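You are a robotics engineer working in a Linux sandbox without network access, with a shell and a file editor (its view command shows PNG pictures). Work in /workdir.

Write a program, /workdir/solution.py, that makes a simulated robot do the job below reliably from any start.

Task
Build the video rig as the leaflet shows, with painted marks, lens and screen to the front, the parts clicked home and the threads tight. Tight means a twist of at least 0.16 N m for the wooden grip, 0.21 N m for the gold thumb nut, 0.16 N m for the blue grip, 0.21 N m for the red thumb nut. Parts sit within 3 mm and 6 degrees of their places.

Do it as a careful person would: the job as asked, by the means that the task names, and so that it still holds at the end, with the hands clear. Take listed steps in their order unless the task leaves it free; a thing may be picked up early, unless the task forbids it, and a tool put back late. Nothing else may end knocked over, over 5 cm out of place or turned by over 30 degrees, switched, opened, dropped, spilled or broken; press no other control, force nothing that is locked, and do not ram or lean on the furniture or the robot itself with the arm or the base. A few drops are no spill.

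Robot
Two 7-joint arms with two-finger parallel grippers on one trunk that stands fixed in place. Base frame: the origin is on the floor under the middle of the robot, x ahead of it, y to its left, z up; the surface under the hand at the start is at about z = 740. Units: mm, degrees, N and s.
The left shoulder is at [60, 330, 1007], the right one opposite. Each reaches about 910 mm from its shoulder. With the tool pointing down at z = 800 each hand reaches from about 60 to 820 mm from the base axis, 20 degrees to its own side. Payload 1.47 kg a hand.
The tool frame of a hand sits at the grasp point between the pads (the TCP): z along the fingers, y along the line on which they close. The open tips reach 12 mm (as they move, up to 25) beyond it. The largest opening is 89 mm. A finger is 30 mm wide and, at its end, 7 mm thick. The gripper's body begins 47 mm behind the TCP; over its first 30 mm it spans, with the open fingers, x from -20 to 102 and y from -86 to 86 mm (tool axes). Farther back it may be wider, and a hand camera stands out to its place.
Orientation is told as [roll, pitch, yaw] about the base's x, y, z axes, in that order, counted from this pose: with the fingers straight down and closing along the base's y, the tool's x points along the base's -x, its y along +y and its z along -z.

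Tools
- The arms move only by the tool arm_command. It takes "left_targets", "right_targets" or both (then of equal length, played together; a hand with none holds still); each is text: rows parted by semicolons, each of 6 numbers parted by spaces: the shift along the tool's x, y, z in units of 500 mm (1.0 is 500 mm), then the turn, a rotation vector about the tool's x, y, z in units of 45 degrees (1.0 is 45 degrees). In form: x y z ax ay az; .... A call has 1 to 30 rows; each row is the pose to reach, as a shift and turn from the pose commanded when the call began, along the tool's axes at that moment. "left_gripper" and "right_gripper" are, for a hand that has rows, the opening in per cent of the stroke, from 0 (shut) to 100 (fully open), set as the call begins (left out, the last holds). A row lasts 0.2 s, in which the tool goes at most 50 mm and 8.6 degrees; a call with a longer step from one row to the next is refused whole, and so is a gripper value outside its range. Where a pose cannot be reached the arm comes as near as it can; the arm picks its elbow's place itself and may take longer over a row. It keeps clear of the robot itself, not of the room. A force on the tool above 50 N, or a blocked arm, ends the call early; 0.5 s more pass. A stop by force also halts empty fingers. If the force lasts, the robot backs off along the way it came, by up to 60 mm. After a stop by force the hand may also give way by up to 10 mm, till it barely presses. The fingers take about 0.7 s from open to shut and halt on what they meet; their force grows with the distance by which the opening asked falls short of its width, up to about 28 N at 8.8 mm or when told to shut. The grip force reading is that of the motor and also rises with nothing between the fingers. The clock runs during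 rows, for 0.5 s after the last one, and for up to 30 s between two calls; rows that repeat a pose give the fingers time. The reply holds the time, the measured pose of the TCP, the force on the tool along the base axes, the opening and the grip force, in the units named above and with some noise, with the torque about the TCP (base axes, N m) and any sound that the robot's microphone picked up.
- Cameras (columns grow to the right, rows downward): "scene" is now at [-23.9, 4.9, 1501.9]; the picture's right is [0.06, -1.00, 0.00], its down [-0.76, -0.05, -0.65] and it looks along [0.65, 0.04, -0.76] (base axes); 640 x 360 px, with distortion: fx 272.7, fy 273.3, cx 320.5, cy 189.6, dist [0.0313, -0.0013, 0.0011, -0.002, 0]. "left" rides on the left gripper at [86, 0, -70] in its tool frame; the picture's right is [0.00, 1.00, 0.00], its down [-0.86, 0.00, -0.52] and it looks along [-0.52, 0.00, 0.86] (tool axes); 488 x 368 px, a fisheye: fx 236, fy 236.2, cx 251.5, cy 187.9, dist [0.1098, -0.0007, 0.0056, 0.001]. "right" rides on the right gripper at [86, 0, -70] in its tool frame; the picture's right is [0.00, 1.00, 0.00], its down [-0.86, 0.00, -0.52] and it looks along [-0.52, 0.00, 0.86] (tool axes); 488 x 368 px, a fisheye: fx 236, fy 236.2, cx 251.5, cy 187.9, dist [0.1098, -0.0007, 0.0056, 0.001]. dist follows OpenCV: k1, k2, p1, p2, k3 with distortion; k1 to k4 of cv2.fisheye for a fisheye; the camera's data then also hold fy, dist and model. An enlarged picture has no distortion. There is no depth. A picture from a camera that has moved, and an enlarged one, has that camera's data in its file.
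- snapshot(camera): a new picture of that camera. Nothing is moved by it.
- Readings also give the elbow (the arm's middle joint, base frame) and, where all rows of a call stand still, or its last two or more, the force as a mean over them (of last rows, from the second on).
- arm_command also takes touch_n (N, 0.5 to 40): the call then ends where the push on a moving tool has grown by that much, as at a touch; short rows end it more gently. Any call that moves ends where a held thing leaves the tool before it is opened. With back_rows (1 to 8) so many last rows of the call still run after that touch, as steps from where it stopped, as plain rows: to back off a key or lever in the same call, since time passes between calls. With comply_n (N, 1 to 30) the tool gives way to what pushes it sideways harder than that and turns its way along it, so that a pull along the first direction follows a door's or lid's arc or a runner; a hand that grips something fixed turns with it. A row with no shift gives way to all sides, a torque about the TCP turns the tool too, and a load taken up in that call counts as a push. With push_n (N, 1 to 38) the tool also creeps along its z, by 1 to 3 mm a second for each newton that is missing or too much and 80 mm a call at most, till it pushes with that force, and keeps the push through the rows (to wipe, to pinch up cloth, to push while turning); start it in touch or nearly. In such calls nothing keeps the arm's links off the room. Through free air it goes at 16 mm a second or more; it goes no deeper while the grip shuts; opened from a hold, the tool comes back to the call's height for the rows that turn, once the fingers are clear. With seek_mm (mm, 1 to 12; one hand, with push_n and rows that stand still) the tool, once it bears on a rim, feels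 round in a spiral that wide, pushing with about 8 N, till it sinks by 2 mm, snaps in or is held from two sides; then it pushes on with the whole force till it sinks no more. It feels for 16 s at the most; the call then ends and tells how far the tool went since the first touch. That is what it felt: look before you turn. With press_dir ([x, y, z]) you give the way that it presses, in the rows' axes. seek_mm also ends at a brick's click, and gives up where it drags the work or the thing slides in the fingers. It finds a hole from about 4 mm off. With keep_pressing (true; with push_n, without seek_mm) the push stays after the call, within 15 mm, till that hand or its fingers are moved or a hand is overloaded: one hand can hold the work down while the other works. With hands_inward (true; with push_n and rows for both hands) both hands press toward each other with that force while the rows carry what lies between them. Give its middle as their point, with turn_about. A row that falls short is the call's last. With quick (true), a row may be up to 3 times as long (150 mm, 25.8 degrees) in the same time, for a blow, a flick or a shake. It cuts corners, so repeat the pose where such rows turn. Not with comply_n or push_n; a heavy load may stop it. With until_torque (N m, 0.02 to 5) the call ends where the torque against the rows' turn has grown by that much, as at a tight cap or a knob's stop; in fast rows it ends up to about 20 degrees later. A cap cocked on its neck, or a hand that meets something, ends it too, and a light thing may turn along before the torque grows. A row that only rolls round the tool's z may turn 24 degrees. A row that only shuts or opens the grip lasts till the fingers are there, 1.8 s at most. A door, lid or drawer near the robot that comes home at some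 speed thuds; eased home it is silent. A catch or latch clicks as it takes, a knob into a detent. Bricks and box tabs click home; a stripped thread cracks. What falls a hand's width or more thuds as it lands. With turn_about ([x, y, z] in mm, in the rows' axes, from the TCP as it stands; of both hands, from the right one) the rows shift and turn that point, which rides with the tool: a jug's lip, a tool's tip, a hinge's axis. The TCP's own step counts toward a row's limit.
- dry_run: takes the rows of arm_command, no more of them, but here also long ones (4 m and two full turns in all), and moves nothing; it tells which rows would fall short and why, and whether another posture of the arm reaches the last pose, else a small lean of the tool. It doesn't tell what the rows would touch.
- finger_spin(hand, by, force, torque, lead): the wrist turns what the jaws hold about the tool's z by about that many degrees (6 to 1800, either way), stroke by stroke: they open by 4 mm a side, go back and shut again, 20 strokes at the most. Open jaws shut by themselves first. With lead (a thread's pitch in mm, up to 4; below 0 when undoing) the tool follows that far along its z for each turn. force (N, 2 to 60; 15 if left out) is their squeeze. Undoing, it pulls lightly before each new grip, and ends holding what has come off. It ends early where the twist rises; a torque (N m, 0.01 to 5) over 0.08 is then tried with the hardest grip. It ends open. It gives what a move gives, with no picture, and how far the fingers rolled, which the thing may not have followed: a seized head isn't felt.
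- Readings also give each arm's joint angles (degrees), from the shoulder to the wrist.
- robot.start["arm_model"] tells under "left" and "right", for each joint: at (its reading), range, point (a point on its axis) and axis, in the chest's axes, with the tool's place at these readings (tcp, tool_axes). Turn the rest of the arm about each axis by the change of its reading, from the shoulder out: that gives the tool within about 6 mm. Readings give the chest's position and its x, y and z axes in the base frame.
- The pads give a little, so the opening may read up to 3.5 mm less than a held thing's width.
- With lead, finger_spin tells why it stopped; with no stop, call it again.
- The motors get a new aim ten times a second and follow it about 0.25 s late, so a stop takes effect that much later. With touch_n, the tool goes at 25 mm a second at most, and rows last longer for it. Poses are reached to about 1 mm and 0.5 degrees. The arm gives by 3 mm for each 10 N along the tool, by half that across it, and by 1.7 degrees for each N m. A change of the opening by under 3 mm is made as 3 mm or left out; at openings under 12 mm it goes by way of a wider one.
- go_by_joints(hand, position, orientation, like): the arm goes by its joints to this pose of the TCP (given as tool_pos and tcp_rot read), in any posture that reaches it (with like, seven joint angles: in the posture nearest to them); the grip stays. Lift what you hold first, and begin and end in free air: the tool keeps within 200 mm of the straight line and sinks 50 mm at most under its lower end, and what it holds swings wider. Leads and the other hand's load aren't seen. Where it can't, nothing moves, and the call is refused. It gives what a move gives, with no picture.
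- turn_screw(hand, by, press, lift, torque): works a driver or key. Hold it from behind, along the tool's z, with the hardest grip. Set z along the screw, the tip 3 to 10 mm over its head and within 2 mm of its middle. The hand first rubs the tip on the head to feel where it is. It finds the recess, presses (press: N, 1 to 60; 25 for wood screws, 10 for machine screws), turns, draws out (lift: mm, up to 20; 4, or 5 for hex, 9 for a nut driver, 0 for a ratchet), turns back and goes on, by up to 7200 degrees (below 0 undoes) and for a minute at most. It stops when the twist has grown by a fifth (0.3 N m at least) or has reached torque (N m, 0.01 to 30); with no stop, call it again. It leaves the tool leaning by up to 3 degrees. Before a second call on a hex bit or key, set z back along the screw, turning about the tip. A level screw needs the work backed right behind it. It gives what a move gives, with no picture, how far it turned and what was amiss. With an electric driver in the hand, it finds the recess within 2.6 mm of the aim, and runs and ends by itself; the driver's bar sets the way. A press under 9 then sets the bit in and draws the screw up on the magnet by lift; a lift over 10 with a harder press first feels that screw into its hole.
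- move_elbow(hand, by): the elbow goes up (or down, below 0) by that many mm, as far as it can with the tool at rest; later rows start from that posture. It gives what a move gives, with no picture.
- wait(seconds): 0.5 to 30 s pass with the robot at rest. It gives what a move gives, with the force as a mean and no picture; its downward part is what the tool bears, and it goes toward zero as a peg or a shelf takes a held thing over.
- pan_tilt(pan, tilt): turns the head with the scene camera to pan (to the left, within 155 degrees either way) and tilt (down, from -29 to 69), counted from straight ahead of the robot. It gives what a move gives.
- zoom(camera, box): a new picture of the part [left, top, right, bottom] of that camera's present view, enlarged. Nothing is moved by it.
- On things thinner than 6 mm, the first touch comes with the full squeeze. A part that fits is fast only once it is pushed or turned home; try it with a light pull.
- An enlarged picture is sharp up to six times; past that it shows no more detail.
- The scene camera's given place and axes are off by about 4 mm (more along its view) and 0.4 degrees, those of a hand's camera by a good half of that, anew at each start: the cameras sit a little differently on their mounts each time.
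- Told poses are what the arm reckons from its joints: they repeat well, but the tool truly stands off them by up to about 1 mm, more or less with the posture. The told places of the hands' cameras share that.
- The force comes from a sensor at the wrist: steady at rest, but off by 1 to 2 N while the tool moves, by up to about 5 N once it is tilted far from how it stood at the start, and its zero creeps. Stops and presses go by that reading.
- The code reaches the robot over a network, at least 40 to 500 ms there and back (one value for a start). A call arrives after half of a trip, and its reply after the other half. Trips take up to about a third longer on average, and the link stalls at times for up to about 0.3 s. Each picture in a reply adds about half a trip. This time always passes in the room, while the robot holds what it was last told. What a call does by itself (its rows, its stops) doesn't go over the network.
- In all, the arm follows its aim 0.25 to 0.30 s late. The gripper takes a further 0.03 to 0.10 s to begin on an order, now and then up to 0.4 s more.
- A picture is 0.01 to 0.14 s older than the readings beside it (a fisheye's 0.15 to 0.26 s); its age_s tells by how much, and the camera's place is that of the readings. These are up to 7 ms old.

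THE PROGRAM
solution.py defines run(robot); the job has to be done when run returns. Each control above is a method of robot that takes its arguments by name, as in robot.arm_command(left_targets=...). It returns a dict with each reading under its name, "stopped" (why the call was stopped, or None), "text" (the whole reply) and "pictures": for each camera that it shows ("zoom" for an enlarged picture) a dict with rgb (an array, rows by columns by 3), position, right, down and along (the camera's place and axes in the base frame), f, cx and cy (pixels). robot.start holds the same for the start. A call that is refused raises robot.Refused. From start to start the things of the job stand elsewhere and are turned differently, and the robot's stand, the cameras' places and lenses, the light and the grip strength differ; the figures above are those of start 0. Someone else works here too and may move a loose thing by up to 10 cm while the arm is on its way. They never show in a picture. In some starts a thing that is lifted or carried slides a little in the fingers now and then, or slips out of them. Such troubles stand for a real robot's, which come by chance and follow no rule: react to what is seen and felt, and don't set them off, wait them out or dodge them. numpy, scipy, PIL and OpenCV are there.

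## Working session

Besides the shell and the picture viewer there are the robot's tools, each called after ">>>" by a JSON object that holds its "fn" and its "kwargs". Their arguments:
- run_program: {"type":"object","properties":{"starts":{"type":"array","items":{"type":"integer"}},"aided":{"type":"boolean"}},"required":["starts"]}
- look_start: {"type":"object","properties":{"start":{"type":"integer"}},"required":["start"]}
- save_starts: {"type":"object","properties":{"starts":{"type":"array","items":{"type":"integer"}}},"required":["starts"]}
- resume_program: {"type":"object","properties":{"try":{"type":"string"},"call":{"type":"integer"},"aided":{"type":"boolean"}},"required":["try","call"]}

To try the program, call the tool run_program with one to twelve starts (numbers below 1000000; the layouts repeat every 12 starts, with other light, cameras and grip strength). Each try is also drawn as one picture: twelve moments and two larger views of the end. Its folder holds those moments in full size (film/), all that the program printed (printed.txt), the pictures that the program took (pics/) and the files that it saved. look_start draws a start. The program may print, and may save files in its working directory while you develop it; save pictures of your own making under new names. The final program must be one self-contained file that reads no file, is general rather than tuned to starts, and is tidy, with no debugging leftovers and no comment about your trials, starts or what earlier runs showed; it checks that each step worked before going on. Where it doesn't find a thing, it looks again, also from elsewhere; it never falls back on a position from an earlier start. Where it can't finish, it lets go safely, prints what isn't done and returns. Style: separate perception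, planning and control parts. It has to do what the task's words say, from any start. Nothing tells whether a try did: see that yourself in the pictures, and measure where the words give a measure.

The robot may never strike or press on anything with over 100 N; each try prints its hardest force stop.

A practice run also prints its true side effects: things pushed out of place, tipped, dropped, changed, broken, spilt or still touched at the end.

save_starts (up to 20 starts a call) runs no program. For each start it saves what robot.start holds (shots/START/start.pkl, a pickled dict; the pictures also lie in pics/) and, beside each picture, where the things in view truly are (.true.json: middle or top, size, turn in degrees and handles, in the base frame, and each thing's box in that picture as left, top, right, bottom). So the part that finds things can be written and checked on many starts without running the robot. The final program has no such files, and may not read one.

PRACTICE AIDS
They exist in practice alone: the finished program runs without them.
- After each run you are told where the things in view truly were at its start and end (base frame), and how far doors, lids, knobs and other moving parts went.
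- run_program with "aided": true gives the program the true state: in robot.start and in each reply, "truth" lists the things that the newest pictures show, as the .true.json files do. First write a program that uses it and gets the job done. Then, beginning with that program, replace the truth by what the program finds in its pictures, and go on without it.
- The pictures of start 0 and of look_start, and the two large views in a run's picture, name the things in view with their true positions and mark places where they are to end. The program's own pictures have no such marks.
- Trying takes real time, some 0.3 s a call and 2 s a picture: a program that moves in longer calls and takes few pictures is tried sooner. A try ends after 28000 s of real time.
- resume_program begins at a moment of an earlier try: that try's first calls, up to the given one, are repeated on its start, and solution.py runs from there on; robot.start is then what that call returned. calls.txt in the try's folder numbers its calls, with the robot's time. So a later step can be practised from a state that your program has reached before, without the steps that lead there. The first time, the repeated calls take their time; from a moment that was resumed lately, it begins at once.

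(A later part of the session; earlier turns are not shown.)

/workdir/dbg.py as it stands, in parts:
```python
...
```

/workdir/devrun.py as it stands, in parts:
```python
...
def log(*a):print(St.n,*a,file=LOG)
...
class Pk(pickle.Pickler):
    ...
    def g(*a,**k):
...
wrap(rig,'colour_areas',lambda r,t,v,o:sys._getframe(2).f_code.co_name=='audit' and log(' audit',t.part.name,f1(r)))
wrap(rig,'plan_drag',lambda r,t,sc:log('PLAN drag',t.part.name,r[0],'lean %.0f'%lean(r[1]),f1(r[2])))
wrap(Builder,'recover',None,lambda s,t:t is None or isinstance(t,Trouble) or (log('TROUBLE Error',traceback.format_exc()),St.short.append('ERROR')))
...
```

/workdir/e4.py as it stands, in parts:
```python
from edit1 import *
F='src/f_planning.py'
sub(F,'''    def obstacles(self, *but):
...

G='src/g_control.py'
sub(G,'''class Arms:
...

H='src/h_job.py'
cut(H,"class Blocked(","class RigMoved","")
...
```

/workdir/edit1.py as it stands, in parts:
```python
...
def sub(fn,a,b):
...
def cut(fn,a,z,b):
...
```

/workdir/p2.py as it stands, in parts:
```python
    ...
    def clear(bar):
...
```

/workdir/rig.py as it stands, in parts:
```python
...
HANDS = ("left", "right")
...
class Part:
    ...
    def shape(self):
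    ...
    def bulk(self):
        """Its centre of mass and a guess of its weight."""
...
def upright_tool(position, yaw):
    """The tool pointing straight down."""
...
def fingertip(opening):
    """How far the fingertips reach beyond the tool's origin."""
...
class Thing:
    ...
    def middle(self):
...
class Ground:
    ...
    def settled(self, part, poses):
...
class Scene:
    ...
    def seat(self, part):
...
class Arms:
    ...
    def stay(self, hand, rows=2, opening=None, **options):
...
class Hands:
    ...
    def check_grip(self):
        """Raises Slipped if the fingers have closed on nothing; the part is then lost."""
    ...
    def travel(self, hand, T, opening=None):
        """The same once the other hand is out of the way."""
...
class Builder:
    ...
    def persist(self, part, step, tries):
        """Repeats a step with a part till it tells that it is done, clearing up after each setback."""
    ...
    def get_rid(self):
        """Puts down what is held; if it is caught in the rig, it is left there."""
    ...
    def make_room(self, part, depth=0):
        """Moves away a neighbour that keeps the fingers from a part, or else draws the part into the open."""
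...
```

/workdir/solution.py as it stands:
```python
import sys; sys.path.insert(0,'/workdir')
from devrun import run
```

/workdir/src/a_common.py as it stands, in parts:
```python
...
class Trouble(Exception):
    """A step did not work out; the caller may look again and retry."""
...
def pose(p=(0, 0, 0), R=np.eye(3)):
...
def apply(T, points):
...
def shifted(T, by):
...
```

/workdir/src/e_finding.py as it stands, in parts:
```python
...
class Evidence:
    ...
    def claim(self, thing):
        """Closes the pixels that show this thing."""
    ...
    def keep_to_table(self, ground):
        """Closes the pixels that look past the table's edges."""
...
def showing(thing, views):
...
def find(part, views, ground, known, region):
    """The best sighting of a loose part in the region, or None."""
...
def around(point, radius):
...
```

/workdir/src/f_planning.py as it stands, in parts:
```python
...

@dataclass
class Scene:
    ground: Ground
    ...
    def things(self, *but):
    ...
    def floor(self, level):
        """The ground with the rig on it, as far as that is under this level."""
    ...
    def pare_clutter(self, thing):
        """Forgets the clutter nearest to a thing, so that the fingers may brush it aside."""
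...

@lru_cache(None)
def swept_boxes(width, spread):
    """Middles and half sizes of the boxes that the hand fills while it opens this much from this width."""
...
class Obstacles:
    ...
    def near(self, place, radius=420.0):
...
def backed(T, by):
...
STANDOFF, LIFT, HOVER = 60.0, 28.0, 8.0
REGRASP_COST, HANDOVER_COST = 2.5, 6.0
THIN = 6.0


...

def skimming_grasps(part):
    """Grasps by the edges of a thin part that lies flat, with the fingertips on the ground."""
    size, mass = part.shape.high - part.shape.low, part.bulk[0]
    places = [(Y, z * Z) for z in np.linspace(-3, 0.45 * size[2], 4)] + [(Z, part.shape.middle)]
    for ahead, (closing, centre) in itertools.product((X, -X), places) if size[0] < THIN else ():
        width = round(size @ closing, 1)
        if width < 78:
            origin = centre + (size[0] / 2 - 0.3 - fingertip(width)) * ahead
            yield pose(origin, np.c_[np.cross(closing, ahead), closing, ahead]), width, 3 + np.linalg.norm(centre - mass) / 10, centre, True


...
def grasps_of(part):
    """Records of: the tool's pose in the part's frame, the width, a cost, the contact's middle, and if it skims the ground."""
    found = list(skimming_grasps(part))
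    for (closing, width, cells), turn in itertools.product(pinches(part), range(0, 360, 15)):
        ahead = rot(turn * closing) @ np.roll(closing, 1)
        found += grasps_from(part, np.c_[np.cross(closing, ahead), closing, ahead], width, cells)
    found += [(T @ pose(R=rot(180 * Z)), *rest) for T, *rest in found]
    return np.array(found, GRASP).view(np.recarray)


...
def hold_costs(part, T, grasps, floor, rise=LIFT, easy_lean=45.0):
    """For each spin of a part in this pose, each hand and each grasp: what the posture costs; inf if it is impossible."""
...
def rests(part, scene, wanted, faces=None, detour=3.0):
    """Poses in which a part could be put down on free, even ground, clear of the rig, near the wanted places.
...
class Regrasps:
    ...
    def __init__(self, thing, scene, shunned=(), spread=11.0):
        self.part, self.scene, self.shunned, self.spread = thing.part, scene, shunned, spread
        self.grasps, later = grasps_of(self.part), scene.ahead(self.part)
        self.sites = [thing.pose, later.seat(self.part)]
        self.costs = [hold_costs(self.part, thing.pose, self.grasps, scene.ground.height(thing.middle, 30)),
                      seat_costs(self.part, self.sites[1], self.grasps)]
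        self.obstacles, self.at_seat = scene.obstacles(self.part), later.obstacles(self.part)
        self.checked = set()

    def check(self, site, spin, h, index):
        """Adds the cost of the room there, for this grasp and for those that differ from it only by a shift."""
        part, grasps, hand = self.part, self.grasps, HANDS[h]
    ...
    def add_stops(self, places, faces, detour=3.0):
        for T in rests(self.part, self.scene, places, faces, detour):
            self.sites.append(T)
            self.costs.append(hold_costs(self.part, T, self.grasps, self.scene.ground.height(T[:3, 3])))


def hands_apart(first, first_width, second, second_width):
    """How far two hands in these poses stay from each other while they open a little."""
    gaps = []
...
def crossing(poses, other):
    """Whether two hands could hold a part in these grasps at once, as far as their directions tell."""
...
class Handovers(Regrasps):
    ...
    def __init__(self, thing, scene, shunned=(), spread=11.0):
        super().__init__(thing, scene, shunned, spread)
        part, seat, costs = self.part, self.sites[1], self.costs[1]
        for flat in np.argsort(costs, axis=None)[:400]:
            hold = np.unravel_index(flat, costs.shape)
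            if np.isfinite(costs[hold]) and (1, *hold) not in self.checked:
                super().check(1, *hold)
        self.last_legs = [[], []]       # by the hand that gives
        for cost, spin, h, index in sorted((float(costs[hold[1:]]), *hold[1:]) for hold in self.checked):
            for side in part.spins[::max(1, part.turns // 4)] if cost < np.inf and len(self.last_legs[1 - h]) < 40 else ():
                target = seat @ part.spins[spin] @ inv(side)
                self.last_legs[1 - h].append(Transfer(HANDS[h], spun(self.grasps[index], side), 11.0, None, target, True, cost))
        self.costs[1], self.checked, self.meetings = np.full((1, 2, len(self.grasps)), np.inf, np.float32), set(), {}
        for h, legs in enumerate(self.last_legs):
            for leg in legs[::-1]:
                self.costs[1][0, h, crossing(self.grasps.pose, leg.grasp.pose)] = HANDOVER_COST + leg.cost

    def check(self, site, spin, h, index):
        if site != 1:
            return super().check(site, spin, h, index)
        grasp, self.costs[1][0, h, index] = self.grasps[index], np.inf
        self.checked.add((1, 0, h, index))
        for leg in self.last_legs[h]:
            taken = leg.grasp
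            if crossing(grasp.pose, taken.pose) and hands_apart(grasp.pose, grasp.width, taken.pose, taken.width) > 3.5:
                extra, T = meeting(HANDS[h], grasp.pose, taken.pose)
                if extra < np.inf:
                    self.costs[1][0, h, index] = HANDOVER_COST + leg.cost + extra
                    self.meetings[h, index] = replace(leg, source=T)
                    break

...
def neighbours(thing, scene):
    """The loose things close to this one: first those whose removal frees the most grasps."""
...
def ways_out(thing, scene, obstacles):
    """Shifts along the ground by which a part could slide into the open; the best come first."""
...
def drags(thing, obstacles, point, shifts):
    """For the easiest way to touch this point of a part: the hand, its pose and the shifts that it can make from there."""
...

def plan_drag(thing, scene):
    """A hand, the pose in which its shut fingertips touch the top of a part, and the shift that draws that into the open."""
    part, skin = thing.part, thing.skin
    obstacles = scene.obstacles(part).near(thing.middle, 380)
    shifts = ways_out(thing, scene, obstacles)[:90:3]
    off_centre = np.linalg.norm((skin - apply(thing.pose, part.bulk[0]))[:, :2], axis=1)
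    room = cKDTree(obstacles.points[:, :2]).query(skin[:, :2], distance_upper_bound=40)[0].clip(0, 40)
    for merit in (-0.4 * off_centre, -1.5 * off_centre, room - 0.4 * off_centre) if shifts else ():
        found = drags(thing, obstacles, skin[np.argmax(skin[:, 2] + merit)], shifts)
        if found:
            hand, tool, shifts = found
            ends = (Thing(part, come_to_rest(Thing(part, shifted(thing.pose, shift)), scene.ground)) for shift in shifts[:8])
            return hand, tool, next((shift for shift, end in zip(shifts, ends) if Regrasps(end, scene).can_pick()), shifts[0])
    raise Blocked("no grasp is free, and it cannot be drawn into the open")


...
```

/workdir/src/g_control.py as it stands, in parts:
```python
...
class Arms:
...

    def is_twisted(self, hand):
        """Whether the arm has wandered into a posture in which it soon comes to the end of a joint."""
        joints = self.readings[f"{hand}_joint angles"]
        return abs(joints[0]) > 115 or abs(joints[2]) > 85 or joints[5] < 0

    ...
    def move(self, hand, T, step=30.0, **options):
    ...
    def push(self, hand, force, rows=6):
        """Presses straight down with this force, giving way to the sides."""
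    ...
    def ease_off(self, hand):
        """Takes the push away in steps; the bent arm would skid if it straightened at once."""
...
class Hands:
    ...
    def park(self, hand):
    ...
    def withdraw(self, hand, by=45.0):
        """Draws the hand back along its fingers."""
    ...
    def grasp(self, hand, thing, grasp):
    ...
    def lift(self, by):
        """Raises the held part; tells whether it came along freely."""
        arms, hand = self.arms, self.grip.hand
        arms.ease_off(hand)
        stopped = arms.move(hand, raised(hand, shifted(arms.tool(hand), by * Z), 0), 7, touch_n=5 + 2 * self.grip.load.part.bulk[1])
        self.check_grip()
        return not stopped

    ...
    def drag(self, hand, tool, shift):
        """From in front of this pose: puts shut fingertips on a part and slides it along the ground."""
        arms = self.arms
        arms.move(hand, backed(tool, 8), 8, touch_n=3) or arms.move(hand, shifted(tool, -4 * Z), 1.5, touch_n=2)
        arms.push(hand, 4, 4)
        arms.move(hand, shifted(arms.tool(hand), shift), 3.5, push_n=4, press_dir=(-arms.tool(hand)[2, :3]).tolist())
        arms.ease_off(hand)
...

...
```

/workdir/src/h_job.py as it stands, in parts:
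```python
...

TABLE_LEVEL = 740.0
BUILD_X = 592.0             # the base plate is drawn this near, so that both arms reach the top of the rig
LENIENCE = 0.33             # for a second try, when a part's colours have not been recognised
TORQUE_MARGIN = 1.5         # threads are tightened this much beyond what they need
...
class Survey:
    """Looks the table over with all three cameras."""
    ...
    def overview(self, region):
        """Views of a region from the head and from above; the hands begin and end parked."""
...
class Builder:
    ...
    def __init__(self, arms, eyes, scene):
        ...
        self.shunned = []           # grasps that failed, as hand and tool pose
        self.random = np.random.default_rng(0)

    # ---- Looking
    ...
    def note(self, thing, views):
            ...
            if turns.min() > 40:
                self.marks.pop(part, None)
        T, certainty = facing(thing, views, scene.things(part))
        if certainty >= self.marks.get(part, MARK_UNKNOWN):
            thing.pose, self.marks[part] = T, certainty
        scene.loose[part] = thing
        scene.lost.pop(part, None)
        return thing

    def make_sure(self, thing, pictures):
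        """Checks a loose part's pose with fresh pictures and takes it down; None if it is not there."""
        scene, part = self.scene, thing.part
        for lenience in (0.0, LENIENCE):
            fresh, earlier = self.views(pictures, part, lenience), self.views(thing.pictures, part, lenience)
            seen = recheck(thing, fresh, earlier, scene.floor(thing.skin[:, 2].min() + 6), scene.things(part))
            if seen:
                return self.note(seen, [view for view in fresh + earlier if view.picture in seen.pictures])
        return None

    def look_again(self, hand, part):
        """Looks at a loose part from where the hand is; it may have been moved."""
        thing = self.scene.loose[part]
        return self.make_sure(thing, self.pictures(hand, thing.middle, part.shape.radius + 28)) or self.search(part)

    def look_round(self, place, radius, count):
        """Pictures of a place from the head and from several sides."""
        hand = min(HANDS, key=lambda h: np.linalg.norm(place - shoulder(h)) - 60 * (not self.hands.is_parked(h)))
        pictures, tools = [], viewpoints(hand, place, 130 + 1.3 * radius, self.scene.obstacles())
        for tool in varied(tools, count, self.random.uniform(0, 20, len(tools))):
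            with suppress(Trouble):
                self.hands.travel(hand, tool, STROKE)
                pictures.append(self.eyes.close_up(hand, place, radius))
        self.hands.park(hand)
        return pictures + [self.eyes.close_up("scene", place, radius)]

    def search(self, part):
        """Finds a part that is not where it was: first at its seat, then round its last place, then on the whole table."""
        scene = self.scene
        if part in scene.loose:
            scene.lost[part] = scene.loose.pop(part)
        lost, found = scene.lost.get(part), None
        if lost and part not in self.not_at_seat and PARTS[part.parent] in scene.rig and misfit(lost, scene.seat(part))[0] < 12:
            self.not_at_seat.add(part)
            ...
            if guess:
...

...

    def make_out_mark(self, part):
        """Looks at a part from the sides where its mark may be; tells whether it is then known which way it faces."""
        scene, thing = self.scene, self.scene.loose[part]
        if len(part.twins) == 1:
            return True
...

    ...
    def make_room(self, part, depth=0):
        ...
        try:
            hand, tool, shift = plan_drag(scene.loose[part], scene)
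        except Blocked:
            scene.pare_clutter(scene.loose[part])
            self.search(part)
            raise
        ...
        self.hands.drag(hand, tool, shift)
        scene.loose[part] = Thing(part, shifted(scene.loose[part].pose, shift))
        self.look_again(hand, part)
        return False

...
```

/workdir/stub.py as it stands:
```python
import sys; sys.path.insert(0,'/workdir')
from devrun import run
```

```bash
cd /workdir; cat > e9.py <<'E'
from edit1 import *
H='src/h_job.py';G='src/g_control.py';F='src/f_planning.py'
# ---- search
cut(H,'''        lost, found = scene.lost.get(part), None
''','''        if lost and part not in self.not_at_seat''','''        lost = scene.lost.get(part)
''')
cut(H,'''        self.marks.pop(part, None)
        if lost:
''','''    def make_out_mark(''','''        self.marks.pop(part, None)
        refuted = []
        for lenience, sweeps in zip((0.0, LENIENCE), itertools.tee(self.sweeps(part))):
            for pictures, region in sweeps:
                found = self.find_among(pictures, part, region, lenience, refuted)
                if found:
                    return found
            refuted += scene.loose.values()
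        self.not_at_seat.discard(part)
        raise Trouble("it is nowhere to be seen")

    def sweeps(self, part):
        """Pictures, and the region that they show: round the last place of a lost part, then of the whole table."""
        scene = self.scene
        if part in scene.lost:
            place = np.r_[scene.lost[part].middle[:2], scene.ground.level + 20]
            yield self.look_round(place, 130 + part.shape.radius / 2, 3), around(place, 150)
        for hand in HANDS:
            self.hands.park(hand)
        yield Survey(self.arms, self.eyes).overview(WHOLE_TABLE), WHOLE_TABLE

    def find_among(self, pictures, part, region, lenience, refuted):
        """Looks for a part in these pictures, on the ground and on the rig, and makes sure of it from nearby.
        The refuted things, to which it adds, are known to be something else."""
        scene = self.scene
        for _ in range(2):
            views, count = self.views(pictures, part, lenience), len(refuted)
            for view in views:
                view.keep_to_table(scene.ground)
                for thing in refuted:
                    view.claim(thing if thing.part is part else Thing(part, pose(thing.middle - part.shape.middle)))
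            sightings = [find(part, views, scene.floor(level), scene.things(), region) for level in (0, np.inf)]
            for sighting in sorted(filter(None, sightings), key=lambda s: -s.merit):
                thing = sighting.thing
                if all(np.linalg.norm(thing.middle - other.middle) > 12 for other in refuted):
                    thing.pictures = tuple(view.picture for view in showing(thing, views))
                    seen = self.make_sure(thing, self.look_round(thing.middle, part.shape.radius + 28, 2))
                    if seen:
                        return seen
                    refuted.append(thing)
            if len(refuted) == count:
                break
        return None

''')
E
sed -n '/^def overlaps/,/^def /p' src/*.py | head -20; grep -n "^def around" -A4 src/*.py; grep -n "^def rough_poses" -A28 src/e_finding.py
```

```text
def overlaps(thing, others):
    """Whether a thing would take up the room of another."""
    points = thinned(thing.skin, 150)
    return any(np.mean(other.part.shape.distance(apply(inv(other.pose), points)) < -2) > 0.1 for other in others
               if np.linalg.norm(other.middle - thing.middle) < other.part.shape.radius + thing.part.shape.radius)


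def showing(thing, views):
src/e_finding.py:519:def around(point, radius):
src/e_finding.py-520-    return (point[0] - radius, point[0] + radius), (point[1] - radius, point[1] + radius)
src/e_finding.py-521-
src/e_finding.py-522-
src/e_finding.py-523-def plate_in(picture, ground, rough):
293:def rough_poses(part, views, ground, region):
294-    """The same for every way to lie and every likely place in the region."""
295-    shape, places, rated = part.shape, {}, []
296-    for down, _ in part.faces:
297-        height = 12 * round(((shape.vertices - shape.middle) @ down).max() / 12)
298-        if height not in places:
299-            places[height] = likely_places(part, views, ground, height, region, 6)
300-        for place in places[height]:
301-            rated += tried_poses(part, views, ground, place, down, 0.12)
302-    return rated
303-
304-
305-def grid_poses(part, views, ground, region, step, yaws):
306-    """(merit, pose) pairs from trying an upright thing all over a region."""
307-    grid = np.array(list(itertools.product(*(np.arange(low, high + 1, step) for low, high in region), [0], yaws)))
308-    poses = ground.settled(part, pose(grid[:, :3], rot(np.outer(grid[:, 3], Z))))
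309-    merit = merits(part, poses, views, ground)
310-    return [(merit[i], poses[i]) for i in np.argsort(-merit)[:200]]
311-
312-
313-def polished(part, rated, views, ground, seeds=30, keep=4):
314-    """The few poses that explain the views best, bred from the rated ones."""
315-    random, shape, brood = np.random.default_rng(0), part.shape, 36
316-    reach = min(1, 60 / shape.radius)
317-    scale = np.r_[1.5 + 0.04 * (shape.high - shape.low), reach * np.array([0, 0, 8] if part.fixed else [7, 7, 8])]
318-    best = distinct(part, rated, seeds, 22)
319-
320-    def moved(parents, steps):
321-        parents = np.broadcast_to(parents, steps.shape[:-1] + (4, 4)).reshape(-1, 4, 4)
```

```bash
cd /workdir; cat > e9.py <<'E'
from edit1 import *
H='src/h_job.py';G='src/g_control.py';F='src/f_planning.py'
# ---- search
sub(H,'''        lost, found = scene.lost.get(part), None
''','''        lost = scene.lost.get(part)
''')
sub(H,'''TABLE_LEVEL = 740.0
''','''TABLE_LEVEL = 740.0
WHOLE_TABLE = (240, 1020), (-780, 780)
''')
cut(H,'''        self.marks.pop(part, None)
        if lost:
''','''    def make_out_mark(''','''        self.marks.pop(part, None)
        refuted = []
        for lenience, sweeps in zip((0.0, LENIENCE), itertools.tee(self.sweeps(part))):
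            for pictures, region in sweeps:
                found = self.find_among(pictures, part, region, lenience, refuted)
                if found:
                    return found
        self.not_at_seat.discard(part)
        raise Trouble("it is nowhere to be seen")

    def sweeps(self, part):
        """Pictures, and the region that they show: round the last place of a lost part, then of the whole table."""
        scene = self.scene
        if part in scene.lost:
            place = np.r_[scene.lost[part].middle[:2], scene.ground.level + 20]
            yield self.look_round(place, 130 + part.shape.radius / 2, 3), around(place, 150)
        for hand in HANDS:
            self.hands.park(hand)
        yield Survey(self.arms, self.eyes).overview(WHOLE_TABLE), WHOLE_TABLE

    def find_among(self, pictures, part, region, lenience, refuted):
        """Looks for a part in these pictures, on the ground and on the rig, and makes sure of it from nearby.
        What turns out to be something else is added to the refuted things."""
        scene = self.scene
        mistakable = list(scene.loose.values()) if lenience else []
        for _ in range(2):
            views, count = self.views(pictures, part, lenience), len(refuted)
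            for view in views:
                view.keep_to_table(scene.ground)
                for thing in refuted:
                    view.claim(thing)
            sightings = [find(part, views, scene.floor(level), scene.things(), region) for level in (0, np.inf)]
            for sighting in sorted(filter(None, sightings), key=lambda s: -s.merit):
                thing = sighting.thing
                if all(np.linalg.norm(thing.middle - other.middle) > 13 for other in refuted + mistakable):
                    thing.pictures = tuple(view.picture for view in showing(thing, views))
                    seen = self.make_sure(thing, self.look_round(thing.middle, part.shape.radius + 28, 2))
                    if seen:
                        return seen
                refuted.append(thing)
            if len(refuted) == count:
                break
        return None

''')
# ---- drag
sub(G,'''    def is_twisted(self, hand):''','''    def bearing(self, hand):
        """The upward force on the tool, as the sensor reads it; its zero creeps."""
        return self.readings[f"{hand}_contact_force"][2]

    def is_twisted(self, hand):''')
cut(G,'''        arms.move(hand, backed(tool, 8), 8, touch_n=3) or arms.move(hand, shifted(tool, -4 * Z), 1.5, touch_n=2)
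''','''        arms.ease_off(hand)
        self.withdraw(hand, STANDOFF)

    def screw_on''','''        zero = float(np.clip(arms.bearing(hand), -3, 6))
        arms.move(hand, backed(tool, 8), 8, touch_n=3)
        for _ in range(4):
            if arms.bearing(hand) > zero + 1.5 or not arms.move(hand, shifted(tool, -6 * Z), 1.5, touch_n=2):
                break
        arms.push(hand, zero + 4.5)
        arms.move(hand, shifted(arms.tool(hand), shift), 3.5, push_n=zero + 4.5, press_dir=(-arms.tool(hand)[2, :3]).tolist())
''')
sub(H,'''            hand, tool, shift = plan_drag(scene.loose[part], scene)
''','''            hand, tool, shift = plan_drag(thing, scene, self.vain_drags)
''')
sub(H,'''        scene = self.scene
        for other in neighbours(scene.loose[part], scene) if depth < 2 else ():''','''        scene, thing = self.scene, self.scene.loose[part]
        for other in neighbours(thing, scene) if depth < 2 else ():''')
sub(H,'''            scene.pare_clutter(scene.loose[part])
''','''            scene.pare_clutter(thing)
''')
sub(H,'''        scene.loose[part] = Thing(part, shifted(scene.loose[part].pose, shift))
        self.look_again(hand, part)
''','''        scene.loose[part] = Thing(part, shifted(thing.pose, shift))
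        moved = np.linalg.norm(self.look_again(hand, part).middle - thing.middle) > 8
        self.vain_drags = 0 if moved else self.vain_drags + 1
''')
sub(H,'''        self.random = np.random.default_rng(0)
''','''        self.vain_drags = 0         # how often in a row a part has stayed where it was when it was to be drawn away
        self.random = np.random.default_rng(0)
''')
cut(F,'''def plan_drag(thing, scene):''','''        if found:
            hand, tool, shifts = found''','''def plan_drag(thing, scene, failures):
    """A hand, the pose in which its shut fingertips touch the top of a part, and the shift that draws that into the open.
    After failures, other places and directions are tried."""
    part, skin, random = thing.part, thing.skin, np.random.default_rng(failures)
    obstacles = scene.obstacles(part).near(thing.middle, 380)
    shifts = ways_out(thing, scene, obstacles)
    shifts = list(random.permutation(shifts)[:30]) if failures > 1 else shifts[:90:3]
    off_centre = np.linalg.norm((skin - apply(thing.pose, part.bulk[0]))[:, :2], axis=1)
    room = cKDTree(obstacles.points[:, :2]).query(skin[:, :2], distance_upper_bound=40)[0].clip(0, 40)
    height = skin[:, 2] + skin[:, :2] @ random.normal(0, 0.35 * min(failures, 3), 2)
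    for merit in (-0.4 * off_centre, -1.5 * off_centre, room - 0.4 * off_centre) if shifts else ():
        found = drags(thing, obstacles, skin[np.argmax(height + merit)], shifts)
''')
# ---- the flat card
cut(F,'''def skimming_grasps(part):''','''@lru_cache(None)
def grasps_of''','''def thickness(part):
    return part.shape.high[0] - part.shape.low[0]


def edge_grasps(part):
    """Grasps by the edges of a thin part that lies flat: with the fingertips skimming the ground,
    and for a wafer, which that holds badly, also with them reaching down past an end that juts out."""
    size, mass = part.shape.high - part.shape.low, part.bulk[0]
    holds = [(Y, z * Z, -0.3, 3 + abs(z - mass[2]) / 10) for z in np.linspace(-3, 0.45 * size[2], 4)]
    if thickness(part) > WAFER:
        holds.append((Z, part.shape.middle, -0.3, 3 + np.linalg.norm(part.shape.middle - mass) / 10))
    else:
        holds += [(Y, z * Z, 4.5, 16 / overlap) for overlap in (5, 6.5, 8) for z in (overlap - 15, size[2] + 15 - overlap)]
    for ahead, (closing, centre, past, cost) in itertools.product((X, -X), holds):
        width = round(size @ closing, 1)
        if width < 78:
            origin = centre + (size[0] / 2 + past - fingertip(width)) * ahead
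            contact = np.clip(centre, part.shape.low + 3 * Z, part.shape.high - 3 * Z) if past > 0 else centre
            yield pose(origin, np.c_[np.cross(closing, ahead), closing, ahead]), width, cost, contact, past < 0


''')
sub(F,'''    found = list(skimming_grasps(part))
''','''    found = list(edge_grasps(part)) if thickness(part) < THIN else []
''')
sub(F,'''THIN = 6.0
''','''THIN, WAFER = 6.0, 3.0      # parts thinner than this are taken by their edges when they lie flat
JUT = 11.5                  # how far a wafer is put over the mat's edge
''')
sub(F,'''@dataclass
class Transfer:''','''def ledges(thing, scene):
    """Poses near a wafer in which it would lie flat with one end jutting over the mat's edge."""
    part, ground = thing.part, scene.ground
    taken, rated = cKDTree(scene.obstacles(part).points[::3, :2]), []
    for axis, side in itertools.product(range(2), (-1, 1)):
        outward, along = np.r_[side * ground.axes[:, axis], 0], np.r_[ground.axes[:, 1 - axis], 0]
        for offset in np.arange(25 - ground.half[1 - axis], ground.half[1 - axis] - 25, 15):
            place = np.r_[ground.centre, 0] + offset * along + (ground.half[axis] + JUT - part.shape.high[2] / 2) * outward
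            free = min(taken.query(place[:2])[0], 80)
            if free > 40 and place[0] < 740:
                rated.append((np.linalg.norm((place - thing.middle)[:2]) - 3 * free, place, outward))
    up = np.sign(thing.pose[2, 0]) * Z
    turns = [(place, np.c_[up, np.cross(end, up), end]) for _, place, outward in sorted(rated, key=lambda r: r[0])[:12:2]
             for end in (outward, -outward)]
    return [ground.settled(part, pose(place - R @ part.shape.middle, R)) for place, R in turns]


@dataclass
class Transfer:''')
sub(F,'''        self.checked = set()

    def check(self, site, spin, h, index):
        """Adds''','''        self.checked = set()

    def check(self, site, spin, h, index):
        """Adds''')
sub(F,'''        for T in rests(self.part, self.scene, places, faces, detour):
            self.sites.append(T)
            self.costs.append(hold_costs(self.part, T, self.grasps, self.scene.ground.height(T[:3, 3])))
''','''        for T in rests(self.part, self.scene, places, faces, detour):
            self.add_stop(T, self.scene.ground.height(T[:3, 3]))

    def add_stop(self, T, floor):
        self.sites.append(T)
        self.costs.append(hold_costs(self.part, T, self.grasps, floor))
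''')
sub(F,'''                self.costs[1][0, h, crossing(self.grasps.pose, leg.grasp.pose)] = HANDOVER_COST + leg.cost

''','''                self.costs[1][0, h, crossing(self.grasps.pose, leg.grasp.pose)] = HANDOVER_COST + leg.cost
        self.risks = SLIP_COST * self.grasps.skim * (thickness(part) < WAFER)
        self.costs[1] += self.risks
        if self.risks.any() and abs(thing.pose[2, 0]) > 0.9:
            for T in ledges(thing, scene):
                self.add_stop(T, scene.ground.level)

''')
sub(F,'''HANDOVER_COST + leg.cost + extra
''','''HANDOVER_COST + leg.cost + extra + self.risks[index]
''')
sub(F,"REGRASP_COST, HANDOVER_COST = 2.5, 6.0","REGRASP_COST, HANDOVER_COST, SLIP_COST = 2.5, 6.0, 12.0")
E
python3 e9.py && python3 build.py && sed -i "s/lambda r,t,sc:log('PLAN drag'/lambda r,t,sc,n:log('PLAN drag',n/" devrun.py && cat p3.py | head -40
```

```text
3420 lines
from dbg import *
b,_=undump(sys.argv[1]);base=b.scene
def d(tr):
    a,b=tr.source@tr.grasp.pose,tr.target@tr.grasp.pose
    return '%s%s%.0f%s %.0f/%.0f'%(tr.hand[0],'xyz'[np.abs(tr.grasp.pose[:3,1]).argmax()],tr.grasp.width,'s'*int(tr.grasp.skim),lean(a),lean(b))
rng=np.random.default_rng(int(sys.argv[2]))
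for i in map(int,sys.argv[3:]):
    part=KIT[i];out=[]
    for down,top in part.faces:
        sc=base.ahead(part);t0=time.time()
        for _ in range(50):
            R=rot(rng.uniform(0,360)*Z)@rot(aligning(down,-Z));T=sc.ground.settled(part,pose(np.array([rng.uniform(340,700),rng.uniform(-400,400),0])-R@part.shape.middle,R))
            if sc.obstacles(part).room_for(part,T)>15 and np.ptp(sc.ground.height(apply(T,feet(part))))<1:break
        sc.loose[part]=Thing(part,T);o=[]
        for k in range(4):
            try:tr=rig.plan_transfer.__closure__ and plan_transfer(sc.loose[part],sc,[],False)
            except Blocked:o.append('NONE@'+f1(T[:2,3]));break
            o.append(d(tr)+(' (%.0f)'%tr.cost if k==0 else ''))
            if tr.onward:o.append('H '+d(tr.onward))
            if tr.final or tr.onward:break
            sc.loose[part]=Thing(part,tr.target)
        out.append('%s %s%s'%(''.join('%+d'%round(x) for x in down),'>'.join(o),' %.0fs'%(time.time()-t0) if time.time()-t0>8 else ''))
    print(part.name[:8],' | '.join(out),flush=True)
```

```bash
cd /workdir; for s in 1 2 3 4; do python3 p3.py runs/033_start41/ck_05.pkl $s 5 | cut -c1-420; done; python3 p3.py runs/033_start41/ck_05.pkl 1 6 17 | cut -c1-600
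```

```text
memory c -1+0+0 ry24s 0/0 (18)>ry24 0/45>H lx2 45/0 | +0-1+0 rx2 30/60 (12) | +0+0+1 lx2 30/75 (12)>H rx2 75/0 | +0+0-1 lx2 0/0 (2)
memory c -1+0+0 ly24s 0/0 (15)>ly24 0/45>H rx2 45/0 | +0-1+0 rx2 60/30 (8) | +0+0+1 lx2 45/68 (11)>H rx2 68/0 | +0+0-1 rx2 0/0 (2)
memory c -1+0+0 ly24s 0/0 (15)>ly24 0/45>H rx2 45/0 | +0-1+0 lx2 15/37 (9)>H rx2 38/0 9s | +0+0+1 rx2 30/68 (11)>H lx2 68/15 | +0+0-1 rx2 0/0 (2)
memory c -1+0+0 ly24s 0/0 (15)>ly24 0/45>H rx2 45/0 | +0-1+0 lx2 15/37 (9)>H rx2 38/0 | +0+0+1 rx2 30/67 (12)>H lx2 68/15 | +0+0-1 lx2 0/0 (2)
purple f -1+0+0 ly64s 0/45 (11)>H rx5 45/0 | +0-1+0 lx5 15/37 (8)>H rx5 38/0 | +0+0-1 lx5 0/0 (1) | +0+0+1 ry64 45/68 (11)>H lx5 68/0
diffuser -1+0+0 ry65s 0/45 (10)>H lx4 45/0 | +0+0-1 lx4 0/0 (1) | +0-1+0 lx4 60/30 (6) | +0-1+1 rx4 22/60 (9)>H lx4 60/0 | +0+0+1 rx4 45/68 (11)>H lx4 68/0
```

```bash
cd /workdir; cp stub.py solution.py; cat > dev.cfg <<'E'
keep=1
def script(b,G):
    import numpy as np,time
    from functools import partial
    rig=G['rig'];log=G['log'];K=rig.KIT;card=K[5];sc=b.scene
    rng=np.random.default_rng(int(abs(sc.loose[card].pose[1,3])*100))
    for p in K[1:3]:sc.rig[p]=rig.Thing(p,sc.seat(p))
    t0=time.time()
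    def put_in(target):
        h=b.hands;g=h.grip;log('EXP HELD ok')
        ob=sc.obstacles()
        for _ in range(500):
            p=np.array([rng.uniform(420,640),rng.uniform(-150,450) if g.hand=='left' else rng.uniform(-400,200),0.])
            if np.linalg.norm(ob.points[:,:2]-p[:2],axis=1).min()>35:break
        p[2]=sc.ground.height(p)+50
        T=rig.upright_tool(p+25*rig.Z,180+rng.uniform(-70,70))@rig.pose(R=rig.rot(20*rig.X))
        h.travel(g.hand,T);log('EXP drop at',G['f1'](p))
        b.arms.stay(g.hand,1,30);b.arms.stay(g.hand,1,0);h.check_grip()
    b.put_in=put_in
    n=0
    while time.time()-t0<1150:
        b.shunned.clear() if n%4==0 else 0;n+=1
        try:b.persist(card,partial(b.advance,card),1)
        except rig.Trouble:pass
    if b.hands.grip:b.get_rid()
    nb=rig.neighbours;rig.neighbours=lambda *a:[]
    for part,v in((K[14],0),(K[3],2)):
        b.vain_drags=v
        try:
            m=sc.loose[part].middle;b.make_room(part);log('EXP drag',part.name,G['f1'](sc.loose[part].middle-m))
        except rig.Trouble as e:log('EXP drag failed',e)
E
```

```text
(no output)
```

>>> {"fn": "run_program", "kwargs": {"starts": [20,22,27,33], "aided": true}}

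```text
start 20: the program ran to its end; ended at 1809 s after 927 calls; force stops 0; side effects: none; picture: runs/034_start20/film.png
truly, at the start (base frame, mm): rig base plate middle [695.0, 30.0, 760.0], turned -90.0 degrees; yellow filter middle [780.0, 380.0, 794.0], turned -90.0 degrees; purple filter middle [780.0, 270.0, 794.0], turned -90.0 degrees; lens hood middle [600.0, 404.0, 788.0], turned -114.0 degrees; top bar middle [472.0, 66.0, 758.0], turned -70.0 degrees; white diffuser middle [780.0, -345.0, 779.0], turned -90.0 degrees; release plate middle [600.0, 200.0, 758.0], turned -90.0 degrees; white camera middle [715.0, 252.0, 791.0], turned -90.0 degrees; orange battery middle [486.0, 425.0, 753.0], turned 106.0 degrees; memory card middle [540.0, 280.0, 764.0], turned -90.0 degrees; bubble level middle [426.0, 352.0, 751.0], turned 108.0 degrees; filter holder middle [677.0, 451.0, 772.0], turned -81.0 degrees; wooden grip middle [710.0, -191.0, 763.0], turned -101.0 degrees; gold thumb nut middle [646.0, -399.0, 749.0], turned 126.0 degrees; blue grip middle [767.0, -160.0, 763.0], turned -123.0 degrees; red thumb nut middle [549.0, -337.0, 755.0], turned 77.0 degrees
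truly, at the end (base frame, mm): rig base plate middle [695.0, 30.0, 760.0], turned -90.0 degrees; yellow filter middle [780.0, 380.0, 794.0], turned -90.0 degrees; purple filter middle [780.0, 270.0, 794.0], turned -90.0 degrees; lens hood middle [600.0, 404.0, 788.0], turned -114.0 degrees; top bar middle [409.0, -2.0, 751.0], turned -90.0 degrees; white diffuser middle [780.0, -345.0, 779.0], turned -90.0 degrees; release plate middle [600.0, 200.0, 758.0], turned -90.0 degrees; white camera middle [715.0, 252.0, 791.0], turned -90.0 degrees; orange battery middle [485.0, 425.0, 753.0], turned 106.0 degrees; memory card middle [514.0, -126.0, 749.0], turned 49.0 degrees; bubble level middle [426.0, 352.0, 751.0], turned 108.0 degrees; filter holder middle [677.0, 452.0, 772.0], turned -81.0 degrees; wooden grip middle [710.0, -191.0, 763.0], turned -101.0 degrees; gold thumb nut middle [646.0, -399.0, 749.0], turned 126.0 degrees; blue grip middle [767.0, -160.0, 763.0], turned -123.0 degrees; red thumb nut middle [549.0, -337.0, 755.0], turned 77.0 degrees
built 2 calls 927 real 1454  troubles 41

start 22: the program ran to its end; ended at 1764 s after 978 calls; force stops 0; side effects: none; picture: runs/034_start22/film.png
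truly, at the start (base frame, mm): rig base plate middle [695.0, 30.0, 760.0], turned -90.0 degrees; yellow filter middle [780.0, 380.0, 794.0], turned -90.0 degrees; purple filter middle [780.0, 270.0, 794.0], turned -90.0 degrees; lens hood middle [607.0, 419.0, 788.0], turned -91.0 degrees; top bar middle [426.0, 115.0, 751.0], turned 103.0 degrees; white diffuser middle [780.0, -345.0, 779.0], turned -90.0 degrees; release plate middle [600.0, 200.0, 758.0], turned -90.0 degrees; white camera middle [670.0, 255.0, 791.0], turned -90.0 degrees; orange battery middle [582.0, 302.0, 755.0], turned -104.0 degrees; memory card middle [540.0, 280.0, 764.0], turned -90.0 degrees; bubble level middle [370.0, 382.0, 751.0], turned 39.0 degrees; filter holder middle [715.0, 425.0, 774.0], turned 120.0 degrees; wooden grip middle [780.0, -140.0, 821.0], turned -90.0 degrees; gold thumb nut middle [635.0, -135.0, 755.0], turned -90.0 degrees; blue grip middle [705.0, -140.0, 821.0], turned -90.0 degrees; red thumb nut middle [589.0, -162.0, 755.0], turned -159.0 degrees
truly, at the end (base frame, mm): rig base plate middle [695.0, 30.0, 760.0], turned -90.0 degrees; yellow filter middle [780.0, 380.0, 794.0], turned -90.0 degrees; purple filter middle [780.0, 270.0, 794.0], turned -90.0 degrees; lens hood middle [608.0, 419.0, 788.0], turned -91.0 degrees; top bar middle [426.0, 115.0, 751.0], turned 103.0 degrees; white diffuser middle [781.0, -345.0, 779.0], turned -90.0 degrees; release plate middle [600.0, 200.0, 758.0], turned -90.0 degrees; white camera middle [670.0, 255.0, 791.0], turned -90.0 degrees; orange battery middle [617.0, 302.0, 755.0], turned -104.0 degrees; memory card middle [640.0, -379.0, 749.0], turned 55.0 degrees; bubble level middle [370.0, 382.0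, 751.0], turned 39.0 degrees; filter holder middle [715.0, 425.0, 774.0], turned 120.0 degrees; wooden grip middle [780.0, -140.0, 821.0], turned -90.0 degrees; gold thumb nut middle [635.0, -135.0, 755.0], turned -90.0 degrees; blue grip middle [705.0, -140.0, 821.0], turned -90.0 degrees; red thumb nut middle [589.0, -162.0, 755.0], turned -159.0 degrees
built 2 calls 978 real 1421  troubles 47

start 27: the program ran to its end; ended at 1732 s after 1040 calls; force stops 0; side effects: none; picture: runs/034_start27/film.png
truly, at the start (base frame, mm): rig base plate middle [695.0, 80.0, 760.0], turned -90.0 degrees; yellow filter middle [780.0, 430.0, 794.0], turned -90.0 degrees; purple filter middle [780.0, 320.0, 794.0], turned -90.0 degrees; lens hood middle [602.0, 467.0, 788.0], turned 114.0 degrees; top bar middle [464.0, 128.0, 756.0], turned 98.0 degrees; white diffuser middle [780.0, -295.0, 779.0], turned -90.0 degrees; release plate middle [600.0, 250.0, 758.0], turned -90.0 degrees; white camera middle [670.0, 305.0, 791.0], turned -90.0 degrees; orange battery middle [567.0, 378.0, 755.0], turned 6.0 degrees; memory card middle [540.0, 330.0, 764.0], turned -90.0 degrees; bubble level middle [395.0, 341.0, 751.0], turned -158.0 degrees; filter holder middle [690.0, 445.0, 787.0], turned -90.0 degrees; wooden grip middle [780.0, -90.0, 821.0], turned -90.0 degrees; gold thumb nut middle [635.0, -85.0, 755.0], turned -90.0 degrees; blue grip middle [705.0, -90.0, 821.0], turned -90.0 degrees; red thumb nut middle [521.0, -133.0, 755.0], turned 23.0 degrees
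truly, at the end (base frame, mm): rig base plate middle [695.0, 80.0, 760.0], turned -90.0 degrees; yellow filter middle [780.0, 430.0, 794.0], turned -90.0 degrees; purple filter middle [780.0, 320.0, 794.0], turned -90.0 degrees; lens hood middle [602.0, 467.0, 788.0], turned 114.0 degrees; top bar middle [464.0, 128.0, 756.0], turned 98.0 degrees; white diffuser middle [780.0, -295.0, 779.0], turned -90.0 degrees; release plate middle [600.0, 250.0, 758.0], turned -90.0 degrees; white camera middle [670.0, 305.0, 791.0], turned -90.0 degrees; orange battery middle [563.0, 360.0, 755.0], turned 6.0 degrees; memory card middle [503.0, -278.0, 749.0], turned 91.0 degrees; bubble level middle [395.0, 341.0, 751.0], turned -158.0 degrees; filter holder middle [690.0, 445.0, 787.0], turned -90.0 degrees; wooden grip middle [780.0, -90.0, 821.0], turned -90.0 degrees; gold thumb nut middle [635.0, -85.0, 755.0], turned -90.0 degrees; blue grip middle [705.0, -90.0, 821.0], turned -90.0 degrees; red thumb nut middle [521.0, -133.0, 755.0], turned 23.0 degrees
built 2 calls 1040 real 1409  troubles 33

start 33: the program ran to its end; ended at 1697 s after 972 calls; force stops 0; side effects: none; picture: runs/034_start33/film.png
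truly, at the start (base frame, mm): rig base plate middle [690.0, 118.0, 760.0], turned -90.0 degrees; yellow filter middle [774.0, 468.0, 794.0], turned -90.0 degrees; purple filter middle [775.0, 358.0, 794.0], turned -90.0 degrees; lens hood middle [482.0, 388.0, 784.0], turned 77.0 degrees; top bar middle [438.0, 134.0, 757.0], turned -57.0 degrees; white diffuser middle [775.0, -257.0, 779.0], turned -90.0 degrees; release plate middle [595.0, 288.0, 758.0], turned -90.0 degrees; white camera middle [691.0, 354.0, 791.0], turned -74.0 degrees; orange battery middle [522.0, 488.0, 770.0], turned -82.0 degrees; memory card middle [535.0, 368.0, 764.0], turned -90.0 degrees; bubble level middle [364.0, 454.0, 751.0], turned -144.0 degrees; filter holder middle [658.0, 491.0, 774.0], turned 178.0 degrees; wooden grip middle [775.0, -52.0, 821.0], turned -90.0 degrees; gold thumb nut middle [630.0, -47.0, 755.0], turned -90.0 degrees; blue grip middle [682.0, -52.0, 821.0], turned -178.0 degrees; red thumb nut middle [604.0, -121.0, 755.0], turned 84.0 degrees
truly, at the end (base frame, mm): rig base plate middle [690.0, 118.0, 760.0], turned -90.0 degrees; yellow filter middle [775.0, 468.0, 794.0], turned -90.0 degrees; purple filter middle [775.0, 358.0, 794.0], turned -90.0 degrees; lens hood middle [482.0, 388.0, 784.0], turned 77.0 degrees; top bar middle [438.0, 134.0, 757.0], turned -57.0 degrees; white diffuser middle [775.0, -257.0, 779.0], turned -90.0 degrees; release plate middle [595.0, 288.0, 758.0], turned -90.0 degrees; white camera middle [692.0, 354.0, 791.0], turned -74.0 degrees; orange battery middle [520.0, 502.0, 763.0], turned -2.0 degrees; memory card middle [523.0, -115.0, 749.0], turned -157.0 degrees; bubble level middle [364.0, 454.0,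 751.0], turned -144.0 degrees; filter holder middle [659.0, 491.0, 774.0], turned 178.0 degrees; wooden grip middle [775.0, -52.0, 821.0], turned -90.0 degrees; gold thumb nut middle [630.0, -47.0, 755.0], turned -90.0 degrees; blue grip middle [682.0, -52.0, 821.0], turned -178.0 degrees; red thumb nut middle [604.0, -121.0, 755.0], turned 84.0 degrees
built 2 calls 972 real 1471  troubles 70
```

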